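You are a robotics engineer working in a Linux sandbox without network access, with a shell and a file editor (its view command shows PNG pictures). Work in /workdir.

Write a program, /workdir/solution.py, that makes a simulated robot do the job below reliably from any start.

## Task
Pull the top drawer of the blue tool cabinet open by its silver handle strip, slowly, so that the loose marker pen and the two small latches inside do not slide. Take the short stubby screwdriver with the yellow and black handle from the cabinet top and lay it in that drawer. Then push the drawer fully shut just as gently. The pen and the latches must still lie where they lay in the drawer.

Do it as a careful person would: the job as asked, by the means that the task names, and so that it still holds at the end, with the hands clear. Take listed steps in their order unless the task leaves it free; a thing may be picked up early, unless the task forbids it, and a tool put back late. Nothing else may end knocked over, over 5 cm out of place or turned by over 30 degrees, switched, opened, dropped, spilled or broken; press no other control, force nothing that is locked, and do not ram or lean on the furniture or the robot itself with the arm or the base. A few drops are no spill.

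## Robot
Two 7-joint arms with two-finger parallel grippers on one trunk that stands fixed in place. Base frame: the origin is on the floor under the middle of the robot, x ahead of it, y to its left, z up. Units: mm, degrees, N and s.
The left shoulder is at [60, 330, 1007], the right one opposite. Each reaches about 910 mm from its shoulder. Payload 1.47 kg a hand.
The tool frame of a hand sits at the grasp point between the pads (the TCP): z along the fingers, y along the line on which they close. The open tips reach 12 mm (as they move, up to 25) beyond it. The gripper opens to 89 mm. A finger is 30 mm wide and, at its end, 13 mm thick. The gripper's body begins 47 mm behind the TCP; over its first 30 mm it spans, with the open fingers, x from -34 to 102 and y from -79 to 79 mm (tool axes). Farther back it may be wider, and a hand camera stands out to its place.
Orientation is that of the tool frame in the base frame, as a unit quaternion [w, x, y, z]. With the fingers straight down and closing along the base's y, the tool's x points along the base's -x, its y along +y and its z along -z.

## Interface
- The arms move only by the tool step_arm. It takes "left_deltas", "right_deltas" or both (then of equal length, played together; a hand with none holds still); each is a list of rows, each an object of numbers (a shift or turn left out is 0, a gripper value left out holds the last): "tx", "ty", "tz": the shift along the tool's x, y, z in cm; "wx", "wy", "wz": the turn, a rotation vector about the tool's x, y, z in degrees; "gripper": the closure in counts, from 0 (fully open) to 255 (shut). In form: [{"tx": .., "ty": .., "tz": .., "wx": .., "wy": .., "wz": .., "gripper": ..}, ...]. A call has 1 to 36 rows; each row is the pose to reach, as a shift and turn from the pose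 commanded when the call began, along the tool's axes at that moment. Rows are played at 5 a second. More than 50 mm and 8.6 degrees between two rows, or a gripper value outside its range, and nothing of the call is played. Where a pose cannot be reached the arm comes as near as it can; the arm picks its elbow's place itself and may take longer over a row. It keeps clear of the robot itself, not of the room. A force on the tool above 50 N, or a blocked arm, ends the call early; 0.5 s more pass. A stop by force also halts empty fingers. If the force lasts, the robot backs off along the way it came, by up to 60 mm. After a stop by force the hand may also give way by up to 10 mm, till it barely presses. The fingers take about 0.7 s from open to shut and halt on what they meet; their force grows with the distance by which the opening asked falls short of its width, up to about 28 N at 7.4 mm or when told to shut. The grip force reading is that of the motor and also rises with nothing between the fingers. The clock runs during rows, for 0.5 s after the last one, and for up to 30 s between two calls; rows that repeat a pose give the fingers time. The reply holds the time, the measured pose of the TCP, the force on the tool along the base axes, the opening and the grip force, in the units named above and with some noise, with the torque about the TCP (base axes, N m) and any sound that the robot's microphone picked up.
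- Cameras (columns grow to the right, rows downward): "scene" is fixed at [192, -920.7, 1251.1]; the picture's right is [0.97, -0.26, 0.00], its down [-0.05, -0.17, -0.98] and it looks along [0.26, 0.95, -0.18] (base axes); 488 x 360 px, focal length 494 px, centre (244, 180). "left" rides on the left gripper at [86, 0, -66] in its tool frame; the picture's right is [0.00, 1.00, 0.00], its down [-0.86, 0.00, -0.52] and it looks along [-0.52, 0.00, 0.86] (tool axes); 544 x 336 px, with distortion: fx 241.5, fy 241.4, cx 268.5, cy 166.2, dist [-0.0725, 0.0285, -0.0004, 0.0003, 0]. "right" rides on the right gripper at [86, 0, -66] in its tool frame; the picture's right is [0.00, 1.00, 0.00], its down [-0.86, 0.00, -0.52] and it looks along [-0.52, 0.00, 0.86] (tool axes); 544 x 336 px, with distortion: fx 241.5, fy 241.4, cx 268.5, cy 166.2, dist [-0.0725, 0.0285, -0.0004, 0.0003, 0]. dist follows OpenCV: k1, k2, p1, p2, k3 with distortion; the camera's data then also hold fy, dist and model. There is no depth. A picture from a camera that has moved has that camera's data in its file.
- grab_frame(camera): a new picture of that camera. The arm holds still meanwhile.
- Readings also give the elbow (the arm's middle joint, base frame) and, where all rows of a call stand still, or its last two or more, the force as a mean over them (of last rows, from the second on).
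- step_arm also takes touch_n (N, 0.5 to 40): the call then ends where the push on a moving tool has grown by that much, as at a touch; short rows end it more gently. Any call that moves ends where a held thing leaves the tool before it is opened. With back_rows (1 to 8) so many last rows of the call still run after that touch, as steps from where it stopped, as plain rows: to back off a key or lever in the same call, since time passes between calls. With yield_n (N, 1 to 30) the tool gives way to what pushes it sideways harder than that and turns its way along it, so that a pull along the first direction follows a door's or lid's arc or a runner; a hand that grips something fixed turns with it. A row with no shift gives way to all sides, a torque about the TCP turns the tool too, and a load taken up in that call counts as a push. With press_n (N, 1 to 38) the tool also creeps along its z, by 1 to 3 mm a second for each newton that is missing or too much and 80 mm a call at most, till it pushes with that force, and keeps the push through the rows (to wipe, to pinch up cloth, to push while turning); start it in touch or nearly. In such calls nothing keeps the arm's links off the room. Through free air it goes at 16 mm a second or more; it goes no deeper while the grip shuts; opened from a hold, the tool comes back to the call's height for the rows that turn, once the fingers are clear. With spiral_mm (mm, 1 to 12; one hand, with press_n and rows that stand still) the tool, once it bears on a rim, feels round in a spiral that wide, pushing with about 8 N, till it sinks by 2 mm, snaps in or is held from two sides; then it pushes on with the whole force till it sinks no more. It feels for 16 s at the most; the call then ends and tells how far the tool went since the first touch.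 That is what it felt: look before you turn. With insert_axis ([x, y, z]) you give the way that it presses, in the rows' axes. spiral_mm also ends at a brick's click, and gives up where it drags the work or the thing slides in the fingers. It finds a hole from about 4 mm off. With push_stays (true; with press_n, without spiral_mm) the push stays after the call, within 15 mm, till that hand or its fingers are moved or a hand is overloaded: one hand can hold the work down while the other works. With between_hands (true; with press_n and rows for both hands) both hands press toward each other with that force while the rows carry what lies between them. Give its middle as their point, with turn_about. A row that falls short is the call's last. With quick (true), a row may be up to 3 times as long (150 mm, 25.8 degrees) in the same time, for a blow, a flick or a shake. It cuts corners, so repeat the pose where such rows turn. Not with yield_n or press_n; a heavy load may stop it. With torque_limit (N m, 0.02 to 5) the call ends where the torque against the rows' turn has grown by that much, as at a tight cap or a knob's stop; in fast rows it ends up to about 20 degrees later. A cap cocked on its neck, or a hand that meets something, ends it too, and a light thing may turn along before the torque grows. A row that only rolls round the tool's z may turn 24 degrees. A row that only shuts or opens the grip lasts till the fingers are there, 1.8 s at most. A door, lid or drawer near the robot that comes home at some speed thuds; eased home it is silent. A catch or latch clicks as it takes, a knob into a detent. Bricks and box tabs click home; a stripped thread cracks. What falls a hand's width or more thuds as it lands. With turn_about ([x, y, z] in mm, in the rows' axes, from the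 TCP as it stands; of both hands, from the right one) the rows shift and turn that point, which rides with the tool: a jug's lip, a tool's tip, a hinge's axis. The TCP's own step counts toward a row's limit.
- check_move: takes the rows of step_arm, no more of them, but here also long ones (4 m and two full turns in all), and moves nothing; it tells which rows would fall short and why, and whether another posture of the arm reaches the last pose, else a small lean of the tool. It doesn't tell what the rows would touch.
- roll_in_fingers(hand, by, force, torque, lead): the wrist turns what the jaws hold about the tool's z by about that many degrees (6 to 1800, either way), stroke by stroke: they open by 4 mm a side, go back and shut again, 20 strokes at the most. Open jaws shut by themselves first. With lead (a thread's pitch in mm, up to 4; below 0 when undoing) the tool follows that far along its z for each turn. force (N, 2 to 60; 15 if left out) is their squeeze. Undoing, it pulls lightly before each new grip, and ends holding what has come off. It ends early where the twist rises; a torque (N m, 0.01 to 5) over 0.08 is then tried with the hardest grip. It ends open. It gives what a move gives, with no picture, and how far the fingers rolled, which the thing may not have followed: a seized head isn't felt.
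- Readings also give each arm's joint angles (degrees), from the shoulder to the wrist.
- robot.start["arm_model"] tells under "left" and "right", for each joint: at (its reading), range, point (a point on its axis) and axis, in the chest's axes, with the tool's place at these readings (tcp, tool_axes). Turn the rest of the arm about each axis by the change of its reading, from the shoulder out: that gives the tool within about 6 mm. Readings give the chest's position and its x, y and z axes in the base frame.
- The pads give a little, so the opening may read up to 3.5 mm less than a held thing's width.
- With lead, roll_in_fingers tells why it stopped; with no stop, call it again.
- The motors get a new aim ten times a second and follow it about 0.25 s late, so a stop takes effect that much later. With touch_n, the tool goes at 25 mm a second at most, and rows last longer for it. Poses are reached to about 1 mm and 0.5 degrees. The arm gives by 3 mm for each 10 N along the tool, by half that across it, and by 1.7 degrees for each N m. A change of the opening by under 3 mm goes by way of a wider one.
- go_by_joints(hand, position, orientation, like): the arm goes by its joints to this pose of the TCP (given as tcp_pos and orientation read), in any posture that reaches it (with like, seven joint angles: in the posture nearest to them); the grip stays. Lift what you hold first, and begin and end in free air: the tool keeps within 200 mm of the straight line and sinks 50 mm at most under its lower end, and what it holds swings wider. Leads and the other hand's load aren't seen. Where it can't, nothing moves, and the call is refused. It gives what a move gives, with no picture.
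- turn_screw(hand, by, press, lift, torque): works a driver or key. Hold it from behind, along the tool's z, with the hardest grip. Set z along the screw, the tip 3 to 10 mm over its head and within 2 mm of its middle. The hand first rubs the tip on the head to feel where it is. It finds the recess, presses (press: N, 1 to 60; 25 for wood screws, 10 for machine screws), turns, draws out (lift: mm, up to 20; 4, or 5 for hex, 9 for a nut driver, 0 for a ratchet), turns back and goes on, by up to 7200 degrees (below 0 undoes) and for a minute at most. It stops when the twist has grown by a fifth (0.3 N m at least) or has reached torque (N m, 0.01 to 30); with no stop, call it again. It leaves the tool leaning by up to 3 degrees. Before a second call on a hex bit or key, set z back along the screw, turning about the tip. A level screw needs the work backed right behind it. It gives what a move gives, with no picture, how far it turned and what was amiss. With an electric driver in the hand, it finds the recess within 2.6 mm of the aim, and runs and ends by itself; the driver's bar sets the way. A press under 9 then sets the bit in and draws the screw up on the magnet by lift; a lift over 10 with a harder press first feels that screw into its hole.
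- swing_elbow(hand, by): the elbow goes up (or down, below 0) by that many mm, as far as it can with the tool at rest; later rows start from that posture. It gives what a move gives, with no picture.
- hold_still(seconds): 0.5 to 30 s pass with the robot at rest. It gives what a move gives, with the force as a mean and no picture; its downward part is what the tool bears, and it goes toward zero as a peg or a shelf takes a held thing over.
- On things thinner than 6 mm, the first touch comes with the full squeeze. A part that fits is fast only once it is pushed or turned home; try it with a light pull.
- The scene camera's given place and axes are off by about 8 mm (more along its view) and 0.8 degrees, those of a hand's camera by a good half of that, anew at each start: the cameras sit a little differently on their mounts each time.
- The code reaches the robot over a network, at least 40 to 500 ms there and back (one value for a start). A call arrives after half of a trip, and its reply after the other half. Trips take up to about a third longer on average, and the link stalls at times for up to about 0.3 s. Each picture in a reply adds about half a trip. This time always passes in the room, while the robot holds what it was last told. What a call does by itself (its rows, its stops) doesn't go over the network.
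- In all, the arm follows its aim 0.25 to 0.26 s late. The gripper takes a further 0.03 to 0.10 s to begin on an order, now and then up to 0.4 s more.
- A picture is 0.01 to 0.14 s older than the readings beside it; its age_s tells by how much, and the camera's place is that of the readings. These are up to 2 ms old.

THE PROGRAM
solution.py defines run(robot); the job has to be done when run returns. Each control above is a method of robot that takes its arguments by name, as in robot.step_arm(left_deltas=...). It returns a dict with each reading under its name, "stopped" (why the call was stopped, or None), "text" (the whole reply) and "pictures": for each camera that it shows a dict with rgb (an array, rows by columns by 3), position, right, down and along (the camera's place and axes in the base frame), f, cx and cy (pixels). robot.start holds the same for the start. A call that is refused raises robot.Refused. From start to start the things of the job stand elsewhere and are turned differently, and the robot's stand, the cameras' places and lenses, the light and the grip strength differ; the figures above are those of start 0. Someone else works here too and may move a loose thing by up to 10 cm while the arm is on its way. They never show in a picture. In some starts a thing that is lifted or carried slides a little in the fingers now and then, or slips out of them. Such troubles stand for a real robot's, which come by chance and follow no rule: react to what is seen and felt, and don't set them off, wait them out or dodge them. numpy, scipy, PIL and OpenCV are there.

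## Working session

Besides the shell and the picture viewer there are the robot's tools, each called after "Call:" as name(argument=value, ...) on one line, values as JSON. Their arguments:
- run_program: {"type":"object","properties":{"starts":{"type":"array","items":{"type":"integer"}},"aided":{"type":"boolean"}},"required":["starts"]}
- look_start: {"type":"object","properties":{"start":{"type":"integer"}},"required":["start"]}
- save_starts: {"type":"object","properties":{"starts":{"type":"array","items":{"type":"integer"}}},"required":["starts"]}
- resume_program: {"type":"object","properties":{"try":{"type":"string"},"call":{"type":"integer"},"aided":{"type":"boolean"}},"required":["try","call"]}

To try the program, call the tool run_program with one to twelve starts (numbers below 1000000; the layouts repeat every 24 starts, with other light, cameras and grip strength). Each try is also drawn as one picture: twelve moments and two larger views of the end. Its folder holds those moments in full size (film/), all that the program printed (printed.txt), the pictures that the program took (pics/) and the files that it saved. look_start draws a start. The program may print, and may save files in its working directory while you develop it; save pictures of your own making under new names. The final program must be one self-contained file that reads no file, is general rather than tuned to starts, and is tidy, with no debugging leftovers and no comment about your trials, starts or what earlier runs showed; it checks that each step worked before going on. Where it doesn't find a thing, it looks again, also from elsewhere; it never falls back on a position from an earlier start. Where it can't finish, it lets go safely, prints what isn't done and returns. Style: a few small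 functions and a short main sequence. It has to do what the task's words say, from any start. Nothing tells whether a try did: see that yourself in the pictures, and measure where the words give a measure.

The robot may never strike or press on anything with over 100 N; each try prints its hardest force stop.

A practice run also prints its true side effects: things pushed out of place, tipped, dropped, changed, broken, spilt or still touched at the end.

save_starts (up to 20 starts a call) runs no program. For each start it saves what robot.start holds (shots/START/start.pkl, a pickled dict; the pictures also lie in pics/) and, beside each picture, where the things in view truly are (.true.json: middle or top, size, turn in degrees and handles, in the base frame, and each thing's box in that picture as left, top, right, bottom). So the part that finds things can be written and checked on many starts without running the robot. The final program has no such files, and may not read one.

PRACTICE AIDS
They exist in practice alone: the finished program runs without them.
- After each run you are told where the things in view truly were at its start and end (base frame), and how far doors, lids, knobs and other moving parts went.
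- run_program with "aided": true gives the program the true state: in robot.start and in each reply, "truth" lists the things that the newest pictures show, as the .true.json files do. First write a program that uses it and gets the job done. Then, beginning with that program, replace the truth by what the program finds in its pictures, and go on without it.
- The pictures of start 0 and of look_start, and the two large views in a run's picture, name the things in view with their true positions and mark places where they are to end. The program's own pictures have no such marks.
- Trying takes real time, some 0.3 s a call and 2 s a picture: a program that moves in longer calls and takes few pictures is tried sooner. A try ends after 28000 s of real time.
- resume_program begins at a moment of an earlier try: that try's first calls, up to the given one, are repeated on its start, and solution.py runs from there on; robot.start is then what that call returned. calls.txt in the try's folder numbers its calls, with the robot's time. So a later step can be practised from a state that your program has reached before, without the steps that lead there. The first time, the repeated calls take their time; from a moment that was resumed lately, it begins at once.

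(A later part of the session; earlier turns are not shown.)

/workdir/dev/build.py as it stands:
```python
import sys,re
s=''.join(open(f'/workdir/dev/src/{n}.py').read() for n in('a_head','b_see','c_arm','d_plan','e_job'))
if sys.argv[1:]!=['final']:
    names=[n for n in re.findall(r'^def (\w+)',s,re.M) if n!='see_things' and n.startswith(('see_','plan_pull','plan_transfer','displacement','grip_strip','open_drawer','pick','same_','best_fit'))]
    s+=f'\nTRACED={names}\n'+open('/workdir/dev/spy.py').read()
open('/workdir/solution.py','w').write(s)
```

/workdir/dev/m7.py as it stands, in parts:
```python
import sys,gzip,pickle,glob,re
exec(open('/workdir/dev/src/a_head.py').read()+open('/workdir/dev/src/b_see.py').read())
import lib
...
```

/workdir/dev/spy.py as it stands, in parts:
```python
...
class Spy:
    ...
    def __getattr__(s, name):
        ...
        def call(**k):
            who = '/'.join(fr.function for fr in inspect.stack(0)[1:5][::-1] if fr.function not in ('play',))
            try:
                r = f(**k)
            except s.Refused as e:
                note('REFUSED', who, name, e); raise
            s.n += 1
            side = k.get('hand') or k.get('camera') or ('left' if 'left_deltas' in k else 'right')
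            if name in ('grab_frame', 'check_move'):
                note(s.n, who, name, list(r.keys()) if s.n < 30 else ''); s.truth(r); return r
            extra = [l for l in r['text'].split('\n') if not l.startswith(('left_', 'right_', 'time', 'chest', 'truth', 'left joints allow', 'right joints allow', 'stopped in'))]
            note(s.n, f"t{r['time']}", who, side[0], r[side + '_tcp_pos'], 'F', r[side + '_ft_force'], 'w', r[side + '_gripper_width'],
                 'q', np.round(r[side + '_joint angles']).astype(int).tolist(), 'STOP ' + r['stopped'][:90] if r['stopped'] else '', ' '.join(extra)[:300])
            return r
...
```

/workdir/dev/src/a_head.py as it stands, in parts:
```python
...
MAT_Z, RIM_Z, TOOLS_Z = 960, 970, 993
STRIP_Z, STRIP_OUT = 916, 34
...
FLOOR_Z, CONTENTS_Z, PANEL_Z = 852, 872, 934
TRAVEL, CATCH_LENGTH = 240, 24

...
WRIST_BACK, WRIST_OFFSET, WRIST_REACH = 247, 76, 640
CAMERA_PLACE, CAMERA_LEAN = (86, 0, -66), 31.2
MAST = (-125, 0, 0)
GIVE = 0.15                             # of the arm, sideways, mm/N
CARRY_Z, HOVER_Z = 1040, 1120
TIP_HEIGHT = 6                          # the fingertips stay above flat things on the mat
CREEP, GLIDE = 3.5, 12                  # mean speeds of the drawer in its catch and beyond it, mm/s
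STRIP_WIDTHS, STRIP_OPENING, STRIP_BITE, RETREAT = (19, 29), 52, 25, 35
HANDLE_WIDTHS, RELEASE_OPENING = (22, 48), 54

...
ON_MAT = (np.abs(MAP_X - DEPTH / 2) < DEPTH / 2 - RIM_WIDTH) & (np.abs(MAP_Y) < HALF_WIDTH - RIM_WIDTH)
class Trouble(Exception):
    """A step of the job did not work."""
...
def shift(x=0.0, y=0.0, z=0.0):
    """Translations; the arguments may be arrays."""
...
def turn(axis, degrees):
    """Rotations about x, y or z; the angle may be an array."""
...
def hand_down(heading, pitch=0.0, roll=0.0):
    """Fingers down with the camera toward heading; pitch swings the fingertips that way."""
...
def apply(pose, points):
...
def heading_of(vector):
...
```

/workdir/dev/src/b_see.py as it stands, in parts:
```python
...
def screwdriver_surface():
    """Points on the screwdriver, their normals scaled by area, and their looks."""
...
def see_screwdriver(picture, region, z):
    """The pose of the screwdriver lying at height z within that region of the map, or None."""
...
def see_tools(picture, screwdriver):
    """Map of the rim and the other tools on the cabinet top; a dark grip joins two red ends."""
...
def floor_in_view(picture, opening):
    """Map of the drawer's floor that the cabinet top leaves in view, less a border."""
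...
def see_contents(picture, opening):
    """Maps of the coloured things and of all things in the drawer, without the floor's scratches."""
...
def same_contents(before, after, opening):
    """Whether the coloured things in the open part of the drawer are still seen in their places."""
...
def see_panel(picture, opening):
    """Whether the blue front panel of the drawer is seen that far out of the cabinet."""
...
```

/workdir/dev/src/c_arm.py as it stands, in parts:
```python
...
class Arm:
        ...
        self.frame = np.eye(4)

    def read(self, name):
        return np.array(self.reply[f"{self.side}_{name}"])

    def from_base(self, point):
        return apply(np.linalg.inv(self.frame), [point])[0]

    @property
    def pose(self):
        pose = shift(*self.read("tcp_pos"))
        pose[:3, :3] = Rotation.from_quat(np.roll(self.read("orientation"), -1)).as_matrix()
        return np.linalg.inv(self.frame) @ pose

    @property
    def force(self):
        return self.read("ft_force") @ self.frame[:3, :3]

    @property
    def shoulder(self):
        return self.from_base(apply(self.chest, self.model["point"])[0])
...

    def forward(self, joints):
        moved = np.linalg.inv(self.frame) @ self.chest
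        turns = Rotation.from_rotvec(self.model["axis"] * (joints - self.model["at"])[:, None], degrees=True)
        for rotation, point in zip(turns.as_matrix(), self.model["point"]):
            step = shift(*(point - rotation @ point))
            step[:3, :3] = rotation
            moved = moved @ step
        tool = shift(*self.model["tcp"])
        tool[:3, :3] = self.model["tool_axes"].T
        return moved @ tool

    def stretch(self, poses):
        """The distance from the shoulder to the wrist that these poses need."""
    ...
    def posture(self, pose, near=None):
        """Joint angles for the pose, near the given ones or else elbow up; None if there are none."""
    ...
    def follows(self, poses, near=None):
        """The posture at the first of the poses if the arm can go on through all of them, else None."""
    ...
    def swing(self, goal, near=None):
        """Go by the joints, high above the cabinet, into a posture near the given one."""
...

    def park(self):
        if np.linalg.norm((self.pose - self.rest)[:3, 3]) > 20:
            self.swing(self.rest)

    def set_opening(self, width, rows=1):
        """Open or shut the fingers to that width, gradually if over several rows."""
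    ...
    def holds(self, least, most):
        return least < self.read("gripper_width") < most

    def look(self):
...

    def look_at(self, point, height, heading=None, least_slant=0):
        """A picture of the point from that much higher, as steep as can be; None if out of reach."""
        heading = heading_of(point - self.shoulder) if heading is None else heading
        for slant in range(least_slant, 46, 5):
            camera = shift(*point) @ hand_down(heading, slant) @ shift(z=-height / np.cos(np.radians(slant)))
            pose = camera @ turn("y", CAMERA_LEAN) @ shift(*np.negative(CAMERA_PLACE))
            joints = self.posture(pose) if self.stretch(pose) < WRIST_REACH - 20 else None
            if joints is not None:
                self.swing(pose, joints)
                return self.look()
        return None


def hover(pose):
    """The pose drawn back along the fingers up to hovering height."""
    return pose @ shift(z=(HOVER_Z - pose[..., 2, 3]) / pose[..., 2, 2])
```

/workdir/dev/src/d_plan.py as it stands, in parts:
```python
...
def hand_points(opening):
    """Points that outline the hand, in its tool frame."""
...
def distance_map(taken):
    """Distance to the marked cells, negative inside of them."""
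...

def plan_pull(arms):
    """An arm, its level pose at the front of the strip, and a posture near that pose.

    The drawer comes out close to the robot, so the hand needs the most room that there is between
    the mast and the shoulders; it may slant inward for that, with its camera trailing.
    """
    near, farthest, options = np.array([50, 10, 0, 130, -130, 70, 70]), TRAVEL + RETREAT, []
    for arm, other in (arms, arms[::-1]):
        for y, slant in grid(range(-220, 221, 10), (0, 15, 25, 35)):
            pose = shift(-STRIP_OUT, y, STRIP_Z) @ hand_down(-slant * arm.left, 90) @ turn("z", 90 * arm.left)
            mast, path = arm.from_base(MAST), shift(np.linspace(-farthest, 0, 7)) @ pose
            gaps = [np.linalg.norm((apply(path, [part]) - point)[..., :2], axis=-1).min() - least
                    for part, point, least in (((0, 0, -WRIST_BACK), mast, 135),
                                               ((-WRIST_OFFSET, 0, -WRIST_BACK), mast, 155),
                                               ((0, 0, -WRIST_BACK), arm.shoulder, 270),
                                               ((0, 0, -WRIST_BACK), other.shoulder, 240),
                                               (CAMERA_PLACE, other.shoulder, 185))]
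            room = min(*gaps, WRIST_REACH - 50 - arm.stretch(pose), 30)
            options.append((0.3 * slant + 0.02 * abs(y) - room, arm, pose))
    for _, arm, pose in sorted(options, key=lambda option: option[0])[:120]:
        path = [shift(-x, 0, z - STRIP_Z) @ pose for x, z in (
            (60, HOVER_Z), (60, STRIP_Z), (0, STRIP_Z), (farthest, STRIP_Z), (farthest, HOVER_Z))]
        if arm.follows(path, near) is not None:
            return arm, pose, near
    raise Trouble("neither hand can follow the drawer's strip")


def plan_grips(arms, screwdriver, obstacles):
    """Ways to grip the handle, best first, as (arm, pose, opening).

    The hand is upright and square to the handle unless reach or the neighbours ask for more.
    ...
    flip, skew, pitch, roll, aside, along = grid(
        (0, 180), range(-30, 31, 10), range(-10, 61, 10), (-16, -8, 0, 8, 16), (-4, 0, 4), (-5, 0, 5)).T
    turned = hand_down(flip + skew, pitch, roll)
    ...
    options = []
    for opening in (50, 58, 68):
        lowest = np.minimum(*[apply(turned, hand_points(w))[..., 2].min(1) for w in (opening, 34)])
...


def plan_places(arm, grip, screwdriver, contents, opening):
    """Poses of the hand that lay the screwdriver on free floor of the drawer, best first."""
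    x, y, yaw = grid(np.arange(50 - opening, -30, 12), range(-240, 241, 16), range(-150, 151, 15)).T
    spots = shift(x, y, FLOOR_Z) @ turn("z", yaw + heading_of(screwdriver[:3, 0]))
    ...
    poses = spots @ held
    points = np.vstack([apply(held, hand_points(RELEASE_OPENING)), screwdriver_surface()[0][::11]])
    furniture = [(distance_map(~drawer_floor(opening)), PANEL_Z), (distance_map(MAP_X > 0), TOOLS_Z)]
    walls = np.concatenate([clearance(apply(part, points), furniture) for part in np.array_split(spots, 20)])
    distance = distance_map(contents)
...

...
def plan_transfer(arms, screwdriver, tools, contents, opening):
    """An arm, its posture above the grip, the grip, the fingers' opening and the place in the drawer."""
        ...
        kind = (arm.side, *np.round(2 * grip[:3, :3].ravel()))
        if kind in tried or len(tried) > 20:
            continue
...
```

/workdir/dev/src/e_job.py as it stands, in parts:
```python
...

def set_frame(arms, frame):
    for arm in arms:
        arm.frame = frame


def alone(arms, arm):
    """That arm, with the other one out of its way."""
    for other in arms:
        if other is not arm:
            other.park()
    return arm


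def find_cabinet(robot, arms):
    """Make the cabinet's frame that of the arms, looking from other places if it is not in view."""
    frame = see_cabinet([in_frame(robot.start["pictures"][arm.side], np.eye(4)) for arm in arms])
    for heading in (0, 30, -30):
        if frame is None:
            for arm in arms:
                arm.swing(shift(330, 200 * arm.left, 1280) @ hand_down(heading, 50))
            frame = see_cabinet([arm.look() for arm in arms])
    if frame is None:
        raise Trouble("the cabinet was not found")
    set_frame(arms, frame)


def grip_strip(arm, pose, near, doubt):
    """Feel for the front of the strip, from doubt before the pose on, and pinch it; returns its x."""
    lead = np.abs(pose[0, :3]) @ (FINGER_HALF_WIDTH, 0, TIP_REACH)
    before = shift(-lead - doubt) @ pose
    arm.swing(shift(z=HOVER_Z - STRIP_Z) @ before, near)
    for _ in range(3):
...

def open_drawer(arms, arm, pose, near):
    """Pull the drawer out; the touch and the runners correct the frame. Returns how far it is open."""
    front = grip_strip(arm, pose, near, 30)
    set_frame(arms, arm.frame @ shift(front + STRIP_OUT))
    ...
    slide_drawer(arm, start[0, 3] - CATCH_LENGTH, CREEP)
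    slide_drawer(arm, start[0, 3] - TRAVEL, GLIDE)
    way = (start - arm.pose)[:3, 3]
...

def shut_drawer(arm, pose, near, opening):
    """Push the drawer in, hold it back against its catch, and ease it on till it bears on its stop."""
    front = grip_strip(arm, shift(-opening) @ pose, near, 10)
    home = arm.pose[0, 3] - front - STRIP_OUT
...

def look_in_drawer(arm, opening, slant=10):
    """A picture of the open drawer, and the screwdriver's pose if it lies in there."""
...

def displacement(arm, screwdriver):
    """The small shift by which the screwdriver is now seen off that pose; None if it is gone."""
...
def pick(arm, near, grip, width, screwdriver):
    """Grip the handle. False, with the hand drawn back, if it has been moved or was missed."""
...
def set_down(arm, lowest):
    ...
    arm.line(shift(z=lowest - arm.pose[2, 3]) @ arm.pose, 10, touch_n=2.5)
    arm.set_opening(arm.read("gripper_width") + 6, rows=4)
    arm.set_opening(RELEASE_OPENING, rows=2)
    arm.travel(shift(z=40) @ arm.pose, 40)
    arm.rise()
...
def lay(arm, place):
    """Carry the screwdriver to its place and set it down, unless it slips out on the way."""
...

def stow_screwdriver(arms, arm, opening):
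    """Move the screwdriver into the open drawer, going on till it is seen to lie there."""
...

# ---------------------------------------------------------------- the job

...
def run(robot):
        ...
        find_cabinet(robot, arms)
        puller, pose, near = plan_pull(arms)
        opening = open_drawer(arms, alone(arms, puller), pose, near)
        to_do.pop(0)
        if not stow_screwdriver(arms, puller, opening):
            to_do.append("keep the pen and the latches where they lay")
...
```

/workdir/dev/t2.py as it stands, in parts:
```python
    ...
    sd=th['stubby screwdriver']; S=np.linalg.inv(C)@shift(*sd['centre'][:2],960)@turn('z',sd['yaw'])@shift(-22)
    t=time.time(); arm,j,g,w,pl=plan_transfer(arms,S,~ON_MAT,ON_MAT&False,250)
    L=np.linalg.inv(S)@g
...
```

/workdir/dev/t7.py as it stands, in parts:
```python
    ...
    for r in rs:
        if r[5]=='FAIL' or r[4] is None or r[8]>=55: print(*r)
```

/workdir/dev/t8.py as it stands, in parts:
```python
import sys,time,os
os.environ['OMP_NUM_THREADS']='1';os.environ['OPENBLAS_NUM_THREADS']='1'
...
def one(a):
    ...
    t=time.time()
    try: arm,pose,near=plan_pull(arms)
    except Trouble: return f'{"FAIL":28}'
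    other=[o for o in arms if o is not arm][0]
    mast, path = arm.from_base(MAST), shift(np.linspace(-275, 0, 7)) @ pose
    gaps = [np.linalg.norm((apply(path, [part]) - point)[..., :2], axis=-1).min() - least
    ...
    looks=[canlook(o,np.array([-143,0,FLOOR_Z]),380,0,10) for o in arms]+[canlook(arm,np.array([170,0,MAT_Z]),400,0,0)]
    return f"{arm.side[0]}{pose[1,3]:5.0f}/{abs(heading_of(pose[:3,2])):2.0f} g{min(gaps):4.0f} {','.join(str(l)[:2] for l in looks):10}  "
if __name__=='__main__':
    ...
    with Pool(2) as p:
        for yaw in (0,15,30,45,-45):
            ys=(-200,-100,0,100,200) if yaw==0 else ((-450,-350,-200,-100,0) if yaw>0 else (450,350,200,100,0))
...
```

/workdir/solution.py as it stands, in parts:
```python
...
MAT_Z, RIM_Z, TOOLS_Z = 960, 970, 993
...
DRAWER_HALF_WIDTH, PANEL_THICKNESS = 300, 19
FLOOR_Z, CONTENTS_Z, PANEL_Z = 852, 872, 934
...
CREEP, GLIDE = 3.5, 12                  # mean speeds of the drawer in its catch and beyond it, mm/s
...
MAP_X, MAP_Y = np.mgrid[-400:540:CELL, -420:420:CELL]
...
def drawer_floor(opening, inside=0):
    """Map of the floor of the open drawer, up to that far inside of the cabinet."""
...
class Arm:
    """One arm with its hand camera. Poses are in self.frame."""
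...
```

```bash
cd /workdir/dev; cp -r src src_014; python3 - <<'EOF'
p='src/a_head.py'; s=open(p).read()
s=s.replace('TRAVEL, CATCH_LENGTH = 240, 24','TRAVELS, CATCH_LENGTH = (240, 200, 170), 24')
s=s.replace('''MAST = (-125, 0, 0)
''','''MAST = (-125, 0, 0)
PULL_POSTURE = np.array([50, 10, 0, 130, -130, 70, 70])     # elbow up, hand level
''')
open(p,'w').write(s)

p='src/c_arm.py'; s=open(p).read()
a=s.index('    def look_at('); b=s.index('def hover(')
s=s[:a].rstrip()+'\n\n\n'+s[b:]
s=s.replace('''    def park(self):
        if np.linalg.norm((self.pose - self.rest)[:3, 3]) > 20:
            self.swing(self.rest)
''','''    def park(self):
        if not self.parked:
            self.swing(self.rest)
''')
s=s.replace('''    def forward(self, joints):''','''    @property
    def parked(self):
        return np.linalg.norm((self.pose - self.rest)[:3, 3]) < 20

    def forward(self, joints):''')
s=s.rstrip()+'''


def set_frame(arms, frame):
    for arm in arms:
        arm.frame = frame


def alone(arms, arm):
    """That arm, with the other one out of its way."""
    for other in arms:
        if other is not arm:
            other.park()
    return arm


def look_at(arms, point, height, heading=None, least_slant=0):
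    """A picture of the point from that much higher, as steep as can be; None if out of reach."""
    for slant, arm in itertools.product(range(least_slant, 46, 5), sorted(arms, key=lambda one: one.parked)):
        toward = heading_of(point - arm.shoulder) if heading is None else heading
        camera = shift(*point) @ hand_down(toward, slant) @ shift(z=-height / np.cos(np.radians(slant)))
        pose = camera @ turn("y", CAMERA_LEAN) @ shift(*np.negative(CAMERA_PLACE))
        joints = arm.posture(pose) if arm.stretch(pose) < WRIST_REACH - 20 else None
        if joints is not None:
            alone(arms, arm).swing(pose, joints)
            return arm.look()
    return None


'''
open(p,'w').write(s)

p='src/d_plan.py'; s=open(p).read()
a=s.index('def plan_pull'); b=s.index('def plan_grips')
s=s[:a]+'''def room_to_pull(arm, other, pose, way):
    """How far the hand keeps from the mast, the shoulders and its reach while it draws back that way."""
    mast, path = arm.from_base(MAST), shift(np.linspace(-way, 0, 7)) @ pose
    gaps = [np.linalg.norm((apply(path, [part]) - point)[..., :2], axis=-1).min() - least
            for part, point, least in (((0, 0, -WRIST_BACK), mast, 135),
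                                       ((-WRIST_OFFSET, 0, -WRIST_BACK), mast, 155),
                                       ((0, 0, -WRIST_BACK), arm.shoulder, 270),
                                       ((0, 0, -WRIST_BACK), other.shoulder, 240),
                                       (CAMERA_PLACE, other.shoulder, 185))]
    return min(*gaps, WRIST_REACH - 50 - arm.stretch(pose))


def plan_pull(arms):
    """An arm, its level pose at the front of the strip, and how far it can pull.

    The drawer comes out close to the robot, so the hand needs the most room that there is between
    the mast and the shoulders; it may slant inward for that, with its camera trailing.
    """
    for travel in TRAVELS:
        options, way = [], travel + RETREAT
        for (arm, other), y, slant in itertools.product((arms, arms[::-1]), range(-220, 221, 10), (0, 15, 25, 35)):
            pose = shift(-STRIP_OUT, y, STRIP_Z) @ hand_down(-slant * arm.left, 90) @ turn("z", 90 * arm.left)
            room = room_to_pull(arm, other, pose, way)
            if room > -5:
                options.append((0.3 * slant + 0.02 * abs(y) - min(room, 30), arm, pose))
        for _, arm, pose in sorted(options, key=lambda option: option[0]):
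            path = [shift(-x, 0, z - STRIP_Z) @ pose for x, z in (
                (60, HOVER_Z), (60, STRIP_Z), (0, STRIP_Z), (way, STRIP_Z), (way, HOVER_Z))]
            if arm.follows(path, PULL_POSTURE) is not None:
                return arm, pose, travel
    raise Trouble("neither hand can follow the drawer's strip")


'''+s[b:]
open(p,'w').write(s)

p='src/e_job.py'; s=open(p).read()
a=s.index('def set_frame'); b=s.index('def find_cabinet')
s=s[:a]+s[b:]
s=s.replace('def grip_strip(arm, pose, near, doubt):','def grip_strip(arm, pose, doubt):').replace('@ before, near)','@ before, PULL_POSTURE)')
s=s.replace('def open_drawer(arms, arm, pose, near):','def open_drawer(arms, arm, pose, travel):').replace('grip_strip(arm, pose, near, 30)','grip_strip(arm, pose, 30)').replace('- TRAVEL, GLIDE','- travel, GLIDE')
s=s.replace('def shut_drawer(arm, pose, near, opening):','def shut_drawer(arm, pose, opening):').replace('@ pose, near, 10)','@ pose, 10)')
a=s.index('def look_in_drawer'); b=s.index('def displacement')
s=s[:a]+'''def look_in_drawer(arms, opening, slant=10):
    """A picture of the open drawer, and the screwdriver's pose if it lies in there."""
    for y in (0, 60, -60):
        picture = look_at(arms, np.array([-0.6 * opening, y, FLOOR_Z]), 380, 0, slant)
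        if picture is not None and see_panel(picture, opening):
            return picture, see_screwdriver(picture, floor_in_view(picture, opening), FLOOR_Z)
    raise Trouble("the drawer is not seen open")


def look_on_top(arms, expected):
    """A close picture of the screwdriver on the cabinet top, and its pose; else None for both."""
    for y in (None, 0, 180, -180):
        if y is not None:
            picture = look_at(arms, np.array([170, y, MAT_Z]), 400, 0)
            expected = picture and see_screwdriver(picture, ON_MAT, MAT_Z)
        if expected is not None:
            picture = look_at(arms, expected[:3, 3], 270)
            found = picture and see_screwdriver(picture, ON_MAT, MAT_Z)
            if found is not None:
                return picture, found
    return None, None


'''+s[b:]
a=s.index('def stow_screwdriver'); b=s.index('# ---------------------------------------------------------------- the job')
s=s[:a]+'''def stow_screwdriver(arms, opening):
    """Move the screwdriver till it is seen in the open drawer; returns whether the rest lay still."""
    first, stowed = look_in_drawer(arms, opening)
    drawer, screwdriver = first, None
    for _ in range(8):
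        top, screwdriver = look_on_top(arms, screwdriver)
        if screwdriver is None:
            drawer, stowed = look_in_drawer(arms, opening, 30)
        else:
            tools, contents = see_tools(top, screwdriver), see_contents(drawer, opening)[1]
            arm, near, grip, width, place = plan_transfer(arms, screwdriver, tools, contents, opening)
            if pick(alone(arms, arm), near, grip, width, screwdriver):
                lay(arm, place)
                drawer, stowed = look_in_drawer(arms, opening)
        if stowed is not None:
            return same_contents(first, drawer, opening)
        if screwdriver is None:
            raise Trouble("the screwdriver was not found")
    raise Trouble("the screwdriver could not be moved")


'''+s[b:]
s=s.replace('puller, pose, near = plan_pull(arms)','puller, pose, travel = plan_pull(arms)').replace('alone(arms, puller), pose, near)','alone(arms, puller), pose, travel)')
s=s.replace('stow_screwdriver(arms, puller, opening)','stow_screwdriver(arms, opening)').replace('pose, near, opening)','pose, opening)')
open(p,'w').write(s)
EOF
grep -n 'near' src/e_job.py
sed -i 's/arm,pose,near=plan_pull(arms)/arm,pose,travel=plan_pull(arms); near=PULL_POSTURE/; s/ON_MAT&False,250)/ON_MAT\&False,int(os.environ.get("OPEN",238)))/; s/^import sys,time$/import sys,time,os/' t2.py
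sed -i 's/try: arm,pose,near=plan_pull(arms)/try: arm,pose,travel=plan_pull(arms)/; s/np.linspace(-275, 0, 7)/np.linspace(-travel-35, 0, 7)/; s/ g{min(gaps):4.0f}/ T{travel} g{min(gaps):3.0f}/; s/for yaw in (0,15,30,45,-45)/for yaw in (0,20,45)/' t8.py
time python3 t8.py; OPEN=170 python3 t2.py 0 1 3 5 8 9 12 18 | grep grip
```

```text
118:def pick(arm, near, grip, width, screwdriver):
120:    arm.swing(hover(grip), near)
172:            arm, near, grip, width, place = plan_transfer(arms, screwdriver, tools, contents, opening)
173:            if pick(alone(arms, arm), near, grip, width, screwdriver):
yaw 0 y (-200, -100, 0, 100, 200)
416 FAIL                         FAIL                         FAIL                         FAIL                         FAIL                        
466 l  120/35 T200 g -1 10,10,25     l   20/35 T200 g -1 10,10,10     r   80/35 T200 g -1 10,10,5      r  -20/35 T200 g -1 10,10,10     r -120/35 T200 g -1 10,10,25    
516 l  110/35 T240 g  5 10,10,30     l   10/35 T240 g  5 10,10,15     l  -90/35 T240 g  5 10,10,5      r  -10/35 T240 g  5 10,10,15     r -110/35 T240 g  5 10,10,30    
616 l  140/ 0 T240 g 30 10,10,35     l   40/ 0 T240 g 30 10,10,25     l    0/ 0 T240 g 45 10,10,15     r  -40/ 0 T240 g 30 10,10,25     r -140/ 0 T240 g 30 10,10,35    
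716 l  130/ 0 T240 g 39 10,10,40     l   30/ 0 T240 g 39 10,10,30     l    0/ 0 T240 g 75 10,10,25     r  -30/ 0 T240 g 38 10,10,30     r -130/ 0 T240 g 38 10,10,40    
yaw 20 y (-450, -350, -200, -100, 0)
416 FAIL                         FAIL                         FAIL                         FAIL                         FAIL                        
466 l  220/35 T170 g  8 No,10,No     l  170/35 T200 g  2 No,10,No     l   20/35 T200 g  2 10,10,10     l  -80/35 T200 g  2 10,10,0      r    0/15 T200 g -4 10,10,15    
516 l  220/35 T200 g 23 No,10,No     l  170/35 T240 g 12 No,10,No     l   20/35 T240 g 12 10,10,15     l  -80/35 T240 g 12 10,10,5      l -180/35 T240 g 12 10,10,0     
616 l  200/35 T240 g 35 No,10,No     l  200/15 T240 g 35 25,10,No     r  150/ 0 T240 g 34 10,10,20     r   50/ 0 T240 g 34 10,10,20     r    0/ 0 T240 g 31 10,10,25    
716 l  210/15 T240 g 33 No,10,No     l  190/ 0 T240 g 36 25,10,No     l   40/ 0 T240 g 36 10,10,30     l    0/ 0 T240 g 76 10,10,20     r    0/ 0 T240 g 50 10,10,35    
yaw 45 y (-450, -350, -200, -100, 0)
416 l  210/35 T170 g  3 No,10,No     l  110/35 T170 g  3 10,10,15     l  -40/35 T170 g  3 10,10,0      l -140/35 T170 g  3 10,10,0      FAIL                        
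466 l  210/35 T200 g 17 No,10,No     l  110/35 T200 g 17 10,10,15     l  -40/35 T200 g 17 10,10,0      l -140/35 T200 g 17 10,10,0      l -220/35 T200 g  3 10,10,0     
516 l  210/35 T240 g 19 No,10,No     l  110/35 T240 g 19 10,10,15     l  -40/35 T240 g 19 10,10,0      l -140/35 T240 g 19 10,10,0      l -210/25 T240 g  3 10,10,0     
616 l   20/ 0 T240 g 55 No,10,No     l  -30/ 0 T240 g 32 10,10,20     l   30/ 0 T240 g 32 10,10,5      l  -10/ 0 T240 g 31 10,10,0      l -110/ 0 T240 g 31 10,10,0     
716 l   40/ 0 T240 g136 No,10,No     l    0/ 0 T240 g119 10,10,30     l    0/ 0 T240 g119 10,10,10     l  -10/ 0 T240 g 32 10,10,5      l -110/ 0 T240 g 32 10,10,0     
real	0m49.711s
user	1m23.145s
sys	0m0.165s
Traceback (most recent call last):
  File "/workdir/dev/t2.py", line 12, in <module>
    t=time.time(); arm,j,g,w,pl=plan_transfer(arms,S,~ON_MAT,ON_MAT&False,int(os.environ.get("OPEN",238)))
                                ~~~~~~~~~~~~~^^^^^^^^^^^^^^^^^^^^^^^^^^^^^^^^^^^^^^^^^^^^^^^^^^^^^^^^^^^^^
  File "<string>", line 594, in plan_transfer
Trouble: there is no way to take the screwdriver to a free place in the drawer
```

```bash
cd /workdir/dev; sed -i 's/(240, 200, 170)/(240, 220, 200)/' src/a_head.py; for s in 0 1 3 5 8 9 12 18; do OPEN=198 python3 t2.py $s 2>&1 | grep 'grip\|Trouble:'; done
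```

```text
    grip left [  6.  13.  -1.  80.  17.  75. -56.] w 68 off [-4.  0. 34.] tilt 20 skew 0 roll 0 stretch 533 place [-109.    3.  886.] -133 1.5
    grip right [ -4.  16.   0.  72.   0.  92. -54.] w 68 off [ 0.  0. 30.] tilt 0 skew 0 roll 0 stretch 522 place [ -88. -224.  882.] 125 1.2
    grip left [ 28.  16.  -0.  83.   6.  52. -12.] w 68 off [ 6.  0. 34.] tilt 30 skew 0 roll 0 stretch 578 place [-81.   4. 886.] -38 1.3
Trouble: there is no way to take the screwdriver to a free place in the drawer
    grip left [ 13.  34.   0.  54.  24.  73. -53.] w 68 off [-6. -1. 34.] tilt 30 skew 10 roll 0 stretch 621 place [-68.  85. 886.] -48 1.8
    grip left [29. 20.  0. 69. -7. 84. 40.] w 68 off [-2.  0. 32.] tilt 10 skew 0 roll 0 stretch 550 place [-114.   64.  884.] -4 1.2
    grip right [ 19.  12.   0.  99.  35.  21. -64.] w 68 off [ 9. -4. 42.] tilt 52 skew -10 roll 16 stretch 609 place [-58. -40. 894.] -24 3.1
    grip right [ 24.  31.  -0.  60. -21.  66.  60.] w 68 off [-6. -3. 38.] tilt 31 skew 10 roll -8 stretch 621 place [ -70. -125.  890.] -49 2.3
```

```bash
cd /workdir/dev; cat > inject.py <<'EOF'

import zlib as _z
_run2 = run
def run(robot):
    global see_cabinet, carry_path, slide_drawer
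    x = [t for t in robot.start['truth'] if t['name'] == 'top tool cabinet drawer'][0]['centre']
    s = [t for t in robot.start['truth'] if t['name'] == 'stubby screwdriver'][0]['centre']
    case = {681: 'cab', 636: 'cab', 845: 'cab', 583: 'strip', 640: 'pull', 577: 'carry'}.get(int(s[0]))
    print('case', case)
    if case == 'cab':
        f, n = see_cabinet, [0]
        def see_cabinet(p):
            n[0] += 1; r = f(p)
            if r is not None: print(n[0], r[:2, 3], heading_of(r[:3, 0]))
            return r if n[0] >= {681: 3, 636: 2, 845: 4}[int(s[0])] else None
    if case == 'strip':
        h, n = Arm.holds, [0]
        def holds(self, a, b):
            n[0] += 1; return h(self, a, b) and n[0] > 1
        Arm.holds = holds
    if case == 'pull':
        f2 = slide_drawer
        def slide_drawer(arm, goal, speed):
            f2(arm, goal if speed == CREEP else goal + 120, speed)
            if speed != CREEP: raise Trouble('injected')
    if case == 'carry':
        l = Arm.line
        def line(self, goal, speed=150, **k):
            r = l(self, goal, speed, **k)
            return r and not (speed == 70 and goal[0, 3] < 0)
        Arm.line = line
    _run2(robot)
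EOF
python3 build.py; cat inject.py >> /workdir/solution.py
```

```text
(no output)
```

Call:
run_program(starts=[48,38,53,31,33,35], aided=true)

```text
start 48: the program ran to its end; ended at 29 s after 8 calls; force stops 0; side effects: none; picture: runs/015_start48/film.png
truly, at the start (base frame, mm): top tool cabinet drawer middle [704.0, 210.0, 872.0], slid to 0.0 (shut 0.0, open 375.0); stubby screwdriver middle [681.0, 159.0, 976.0], turned -58.0 degrees
truly, at the end (base frame, mm): top tool cabinet drawer middle [704.0, 210.0, 872.0], slid to 0.0 (shut 0.0, open 375.0); stubby screwdriver middle [681.0, 159.0, 976.0], turned -58.0 degrees
truly, parts that move: top tool cabinet drawer slides from 0 (shut) to 375 (open) mm: 0 at the start, 0 to 0 on the way, 0 at the end
case cab
1 [593.1 134.4] 44.625
2 [620.3 107.8] 45.1875
Stopped: it found no way there; nothing moved.
Not done: open the drawer; lay the screwdriver in it; shut the drawer.

start 38: the program ran to its end; ended at 225 s after 77 calls; force stops 0; side effects: none; picture: runs/015_start38/film.png
truly, at the start (base frame, mm): top tool cabinet drawer middle [646.0, -100.0, 872.0], slid to 0.0 (shut 0.0, open 375.0); stubby screwdriver middle [636.0, -94.0, 976.0], turned -102.0 degrees; hex key middle [584.0, -160.0, 962.0], turned -84.0 degrees
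truly, at the end (base frame, mm): top tool cabinet drawer middle [646.0, -100.0, 872.0], slid to -0.0 (shut 0.0, open 375.0); latch middle [567.0, -304.0, 859.0], turned -139.0 degrees; latch middle [661.0, -351.0, 859.0], turned -14.0 degrees; marker pen middle [718.0, 56.0, 861.0], turned -73.0 degrees
truly, parts that move: top tool cabinet drawer slides from 0 (shut) to 375 (open) mm: 0 at the start, 0 to 238.9 on the way, -0 at the end; second tool cabinet drawer slides from 0 (shut) to 375 (open) mm: 0 at the start, 0 to 0 on the way, 0 at the end; third tool cabinet drawer slides from 0 (shut) to 375 (open) mm: 0 at the start, 0 to 0 on the way, 0 at the end; fourth tool cabinet drawer slides from 0 (shut) to 375 (open) mm: 0 at the start, 0 to 0 on the way, 0 at the end
case cab
1 [ 517.2 -103.1] -0.5625
2 [517.2 -88.3] -0.37500000000000006
Done.

start 53: the program ran to its end; ended at 30 s after 8 calls; force stops 0; side effects: none; picture: runs/015_start53/film.png
truly, at the start (base frame, mm): top tool cabinet drawer middle [746.0, 50.0, 872.0], slid to 0.0 (shut 0.0, open 375.0); stubby screwdriver middle [845.0, -39.0, 976.0], turned -74.0 degrees; hex key middle [717.0, 38.0, 962.0], turned -84.0 degrees
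truly, at the end (base frame, mm): top tool cabinet drawer middle [746.0, 50.0, 872.0], slid to 0.0 (shut 0.0, open 375.0); stubby screwdriver middle [845.0, -39.0, 976.0], turned -74.0 degrees
truly, parts that move: top tool cabinet drawer slides from 0 (shut) to 375 (open) mm: 0 at the start, 0 to 0 on the way, 0 at the end
case cab
1 [617.8  46.1] -1.3125
2 [612.8  59.4] -0.125
Stopped: it found no way there; nothing moved.
Not done: open the drawer; lay the screwdriver in it; shut the drawer.

start 31: the program ran to its end; ended at 240 s after 83 calls; force stops 0; side effects: none; picture: runs/015_start31/film.png
truly, at the start (base frame, mm): top tool cabinet drawer middle [646.0, -50.0, 872.0], slid to 0.0 (shut 0.0, open 375.0); stubby screwdriver middle [583.0, 82.0, 976.0], turned -151.0 degrees; hex key middle [617.0, -74.0, 962.0], turned -84.0 degrees
truly, at the end (base frame, mm): top tool cabinet drawer middle [646.0, -50.0, 872.0], slid to 0.0 (shut 0.0, open 375.0); stubby screwdriver middle [664.0, -10.0, 869.0], turned -180.0 degrees; latch middle [585.0, -119.0, 859.0], turned -70.0 degrees; latch middle [579.0, -279.0, 859.0], turned 46.0 degrees; marker pen middle [731.0, 146.0, 861.0], turned -171.0 degrees
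truly, parts that move: top tool cabinet drawer slides from 0 (shut) to 375 (open) mm: 0 at the start, 0 to 237.6 on the way, 0 at the end; second tool cabinet drawer slides from 0 (shut) to 375 (open) mm: 0 at the start, 0 to 0 on the way, 0 at the end; third tool cabinet drawer slides from 0 (shut) to 375 (open) mm: 0 at the start, 0 to 0 on the way, 0 at the end; fourth tool cabinet drawer slides from 0 (shut) to 375 (open) mm: 0 at the start, 0 to 0 on the way, 0 at the end
case strip
Done.

start 33: the program ran to its end; ended at 70 s after 20 calls; force stops 0; side effects: none; picture: runs/015_start33/film.png
truly, at the start (base frame, mm): top tool cabinet drawer middle [646.0, 0.0, 872.0], slid to 0.0 (shut 0.0, open 375.0); stubby screwdriver middle [640.0, 73.0, 976.0], turned 11.0 degrees; hex key middle [617.0, -103.0, 962.0], turned -84.0 degrees
truly, at the end (base frame, mm): top tool cabinet drawer middle [528.0, 0.0, 872.0], slid to 118.1 (shut 0.0, open 375.0); stubby screwdriver middle [640.0, 73.0, 976.0], turned 11.0 degrees; top tool cabinet drawer inside top [618.0, 0.0, 852.0], turned -90.0 degrees; latch middle [538.0, -127.0, 859.0], turned -110.0 degrees; latch middle [624.0, -190.0, 859.0], turned 99.0 degrees
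truly, parts that move: top tool cabinet drawer slides from 0 (shut) to 375 (open) mm: 0 at the start, 0 to 118.1 on the way, 118.1 at the end; second tool cabinet drawer slides from 0 (shut) to 375 (open) mm: 0 at the start, 0 to 0 on the way, 0 at the end; third tool cabinet drawer slides from 0 (shut) to 375 (open) mm: 0 at the start, 0 to 0 on the way, 0 at the end; fourth tool cabinet drawer slides from 0 (shut) to 375 (open) mm: 0 at the start, 0 to 0 on the way, 0 at the end
case pull
Stopped: injected.
Not done: open the drawer; lay the screwdriver in it; shut the drawer.

start 35: the program ran to its end; ended at 131 s after 44 calls; force stops 0; side effects: none; picture: runs/015_start35/film.png
truly, at the start (base frame, mm): top tool cabinet drawer middle [646.0, -50.0, 872.0], slid to 0.0 (shut 0.0, open 375.0); stubby screwdriver middle [577.0, -152.0, 976.0], turned -94.0 degrees; hex key middle [685.0, -110.0, 962.0], turned -84.0 degrees
truly, at the end (base frame, mm): top tool cabinet drawer middle [408.0, -50.0, 872.0], slid to 238.5 (shut 0.0, open 375.0); stubby screwdriver middle [422.0, -246.0, 869.0], turned -32.0 degrees; top tool cabinet drawer inside top [497.0, -50.0, 852.0], turned -90.0 degrees; latch middle [343.0, -117.0, 859.0], turned 35.0 degrees; latch middle [505.0, -168.0, 859.0], turned 36.0 degrees; marker pen middle [369.0, 47.0, 861.0], turned -41.0 degrees
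truly, parts that move: top tool cabinet drawer slides from 0 (shut) to 375 (open) mm: 0 at the start, 0 to 238.8 on the way, 238.5 at the end; second tool cabinet drawer slides from 0 (shut) to 375 (open) mm: 0 at the start, 0 to 0 on the way, 0 at the end; third tool cabinet drawer slides from 0 (shut) to 375 (open) mm: 0 at the start, 0 to 0 on the way, 0 at the end; fourth tool cabinet drawer slides from 0 (shut) to 375 (open) mm: 0 at the start, 0 to 0 on the way, 0 at the end
case carry
Stopped: the carry did not get through: None.
Not done: lay the screwdriver in it; shut the drawer.
```

```bash
cd /workdir/dev; python3 - <<'EOF'
p='src/e_job.py'; s=open(p).read()
s=s.replace('''    for heading in (0, 30, -30):
        if frame is None:
            for arm in arms:
                arm.swing(shift(330, 200 * arm.left, 1280) @ hand_down(heading, 50))
            frame = see_cabinet([arm.look() for arm in arms])
''','''    for y in (0, 200, -200):
        if frame is None:
            picture = look_at(arms, np.array([650, y, MAT_Z]), 420, 0, 20)
            frame = picture and see_cabinet([picture])
''')
open(p,'w').write(s)
p='src/d_plan.py'; s=open(p).read()
s=s.replace('''    furniture = [(distance_map(~drawer_floor(opening)), PANEL_Z), (distance_map(MAP_X > 0), TOOLS_Z)]
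''','''    floor = drawer_floor(opening) & (np.abs(MAP_Y) < DRAWER_HALF_WIDTH - 20)
    furniture = [(distance_map(~floor), PANEL_Z), (distance_map(MAP_X > 0), TOOLS_Z)]
''')
open(p,'w').write(s)
EOF
python3 build.py; cat inject.py >> /workdir/solution.py
```

```text
(no output)
```

Call:
run_program(starts=[48,38,53], aided=true)

```text
start 48: the program ran to its end; ended at 216 s after 76 calls; force stops 0; side effects: none; picture: runs/016_start48/film.png
truly, at the start (base frame, mm): top tool cabinet drawer middle [704.0, 210.0, 872.0], slid to 0.0 (shut 0.0, open 375.0); stubby screwdriver middle [681.0, 159.0, 976.0], turned -58.0 degrees
truly, at the end (base frame, mm): top tool cabinet drawer middle [704.0, 210.0, 872.0], slid to -0.0 (shut 0.0, open 375.0); stubby screwdriver middle [640.0, 225.0, 869.0], turned -88.0 degrees; latch middle [769.0, 136.0, 859.0], turned 49.0 degrees; latch middle [860.0, 18.0, 859.0], turned -177.0 degrees; marker pen middle [636.0, 446.0, 861.0], turned -126.0 degrees
truly, parts that move: top tool cabinet drawer slides from 0 (shut) to 375 (open) mm: 0 at the start, 0 to 239.7 on the way, -0 at the end; second tool cabinet drawer slides from 0 (shut) to 375 (open) mm: 0 at the start, 0 to 0 on the way, 0 at the end; third tool cabinet drawer slides from 0 (shut) to 375 (open) mm: 0 at the start, 0 to 0 on the way, 0 at the end; fourth tool cabinet drawer slides from 0 (shut) to 375 (open) mm: 0 at the start, 0 to 0 on the way, 0 at the end
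case cab
1 [593.1 134.4] 44.625
2 [606.9 120.3] 44.875
3 [607.5 123.4] 44.8125
Done.

start 38: the program ran to its end; ended at 213 s after 75 calls; force stops 0; side effects: none; picture: runs/016_start38/film.png
truly, at the start (base frame, mm): top tool cabinet drawer middle [646.0, -100.0, 872.0], slid to 0.0 (shut 0.0, open 375.0); stubby screwdriver middle [636.0, -94.0, 976.0], turned -102.0 degrees; hex key middle [584.0, -160.0, 962.0], turned -84.0 degrees
truly, at the end (base frame, mm): top tool cabinet drawer middle [646.0, -100.0, 872.0], slid to 0.0 (shut 0.0, open 375.0); latch middle [567.0, -304.0, 859.0], turned -139.0 degrees; latch middle [661.0, -351.0, 859.0], turned -14.0 degrees; marker pen middle [718.0, 56.0, 861.0], turned -73.0 degrees
truly, parts that move: top tool cabinet drawer slides from 0 (shut) to 375 (open) mm: 0 at the start, 0 to 237.6 on the way, 0 at the end; second tool cabinet drawer slides from 0 (shut) to 375 (open) mm: 0 at the start, 0 to 0 on the way, 0 at the end; third tool cabinet drawer slides from 0 (shut) to 375 (open) mm: 0 at the start, 0 to 0 on the way, 0 at the end; fourth tool cabinet drawer slides from 0 (shut) to 375 (open) mm: 0 at the start, 0 to 0 on the way, 0 at the end
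case cab
1 [ 517.2 -103.1] -0.5625
2 [ 518.4 -110.2] -0.43749999999999994
Done.

start 53: the program ran to its end; ended at 119 s after 42 calls; force stops 0; side effects: none; picture: runs/016_start53/film.png
truly, at the start (base frame, mm): top tool cabinet drawer middle [746.0, 50.0, 872.0], slid to 0.0 (shut 0.0, open 375.0); stubby screwdriver middle [845.0, -39.0, 976.0], turned -74.0 degrees; hex key middle [717.0, 38.0, 962.0], turned -84.0 degrees
truly, at the end (base frame, mm): top tool cabinet drawer middle [507.0, 50.0, 872.0], slid to 239.4 (shut 0.0, open 375.0); stubby screwdriver middle [883.0, -102.0, 976.0], turned -77.0 degrees; top tool cabinet drawer inside top [597.0, 50.0, 852.0], turned -90.0 degrees; latch middle [441.0, -107.0, 859.0], turned 97.0 degrees; latch middle [587.0, -162.0, 859.0], turned 84.0 degrees; marker pen middle [720.0, 180.0, 861.0], turned 142.0 degrees
truly, parts that move: top tool cabinet drawer slides from 0 (shut) to 375 (open) mm: 0 at the start, 0 to 239.4 on the way, 239.4 at the end; second tool cabinet drawer slides from 0 (shut) to 375 (open) mm: 0 at the start, 0 to 0 on the way, 0 at the end; third tool cabinet drawer slides from 0 (shut) to 375 (open) mm: 0 at the start, 0 to 0 on the way, 0 at the end; fourth tool cabinet drawer slides from 0 (shut) to 375 (open) mm: 0 at the start, 0 to 0 on the way, 0 at the end
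case cab
1 [617.8  46.1] -1.3125
2 [612.2  53.9] -0.125
3 [611.6  52.3] -0.18750000000000003
4 [624.4  57. ] 0.125
Stopped: there is no way to take the screwdriver to a free place in the drawer.
Not done: lay the screwdriver in it; shut the drawer.
```

```bash
cd /workdir/dev; python3 - <<'EOF'
p='src/a_head.py'; s=open(p).read()
s=s.replace('HANDLE_WIDTHS, RELEASE_OPENING = (22, 48), 54','HANDLE_WIDTHS, HANDLE_OPENINGS = (22, 66), (50, 58, 68, 82)')
open(p,'w').write(s)
p='src/c_arm.py'; s=open(p).read()
s=s.replace('''        return least < self.read("gripper_width") < most
''','''        return least < self.read("gripper_width") < most and self.read("grip_force") > 5
''')
open(p,'w').write(s)
p='src/d_plan.py'; s=open(p).read()
s=s.replace('range(-30, 31, 10), range(-10, 61, 10)','range(-60, 61, 10), range(-10, 61, 10)')
s=s.replace('for opening in (50, 58, 68):','for opening in HANDLE_OPENINGS:')
s=s.replace('''def plan_places(arm, grip, screwdriver, contents, opening):
    """Poses of the hand that lay the screwdriver on free floor of the drawer, best first."""
''','''def plan_places(arm, grip, width, screwdriver, contents, opening):
    """Poses of the hand that lay the screwdriver on free floor of the drawer, best first.

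    There has to be room for it both as it lay and as the fingers may have squared it up.
    """
''')
s=s.replace('''    points = np.vstack([apply(held, hand_points(RELEASE_OPENING)), screwdriver_surface()[0][::11]])
''','''    body, squared = screwdriver_surface()[0][::11], turn("z", heading_of(held[:3, 1]) % 180 - 90)
    points = np.vstack([apply(held, hand_points(width)), body, apply(squared, body)])
''')
s=s.replace('plan_places(arm, grip, screwdriver, contents, opening)\n        for','plan_places(arm, grip, width, screwdriver, contents, opening)\n        for')
s=s.replace('len(tried) > 20','len(tried) > 40')
open(p,'w').write(s)
p='src/e_job.py'; s=open(p).read()
s=s.replace('''    arm.set_opening(arm.read("gripper_width") + 6, rows=4)
    arm.set_opening(RELEASE_OPENING, rows=2)
''','''    arm.set_opening(arm.read("gripper_width") + 6, rows=4)
    arm.set_opening(arm.read("gripper_width") + 12, rows=2)
''')
open(p,'w').write(s)
p='spy.py'; s=open(p).read()
s=s.replace("'w', r[side + '_gripper_width'],","'w', r[side + '_gripper_width'], 'G', r[side + '_grip_force'],")
open(p,'w').write(s)
EOF
grep -n 'width' src/d_plan.py; grep see_screwdriver /workdir/runs/016_start53/log.txt; sed -i 's/r\[8\]>=55/abs(r[10])>=20/' t7.py; time timeout 560 python3 t7.py
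```

```text
99:def plan_places(arm, grip, width, screwdriver, contents, opening):
109:    points = np.vstack([apply(held, hand_points(width)), body, apply(squared, body)])
136:    for arm, grip, width in plan_grips(arms, screwdriver, obstacles):
143:        places = plan_places(arm, grip, width, screwdriver, contents, opening)
147:                return arm, joints, grip, width, place
   > see_screwdriver None 0.3s
   > see_screwdriver <[218.7 -71.6 960. ] x[ 26. -97.   0.] z[  0.   0. 100.]> 0.5s
   > see_screwdriver <[218.9 -69.2 960. ] x[ 27. -96.   0.] z[  0.   0. 100.]> 0.5s
   > see_screwdriver <[ 262.8 -131.6  960. ] x[ 20. -98.   0.] z[  0.   0. 100.]> 0.4s
   > see_screwdriver <[ 259.4 -132.6  960. ] x[ 21. -98.   0.] z[  0.   0. 100.]> 0.4s
117 cases
2 [ 788. -311.] 86 look 0 ok right tilt 31 skew -20 roll 8 3
3 [607. -31.] 139 look 0 ok right tilt 8 skew 20 roll 8 4
5 [939. -13.] -60 look 25 FAIL 3
5 [908. -90.] -66 look 15 ok right tilt 61 skew 50 roll -16 4
8 [857.  12.] -92 look 15 ok right tilt 60 skew -30 roll 8 3
8 [830.  92.] -81 look 5 ok left tilt 41 skew 20 roll -8 3
12 [943.   8.] -138 look 25 FAIL 3
12 [896.  87.] -134 look 15 ok left tilt 60 skew -30 roll 8 3
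16 [ 555. -200.] 37 look 0 ok right tilt 0 skew -20 roll 0 3
18 [ 912. -128.] -39 look 15 ok right tilt 61 skew 20 roll -16 7
23 [831.  53.] 87 look 10 ok right tilt 60 skew -20 roll 8 3
real	3m24.767s
user	4m58.891s
sys	1m38.459s
```

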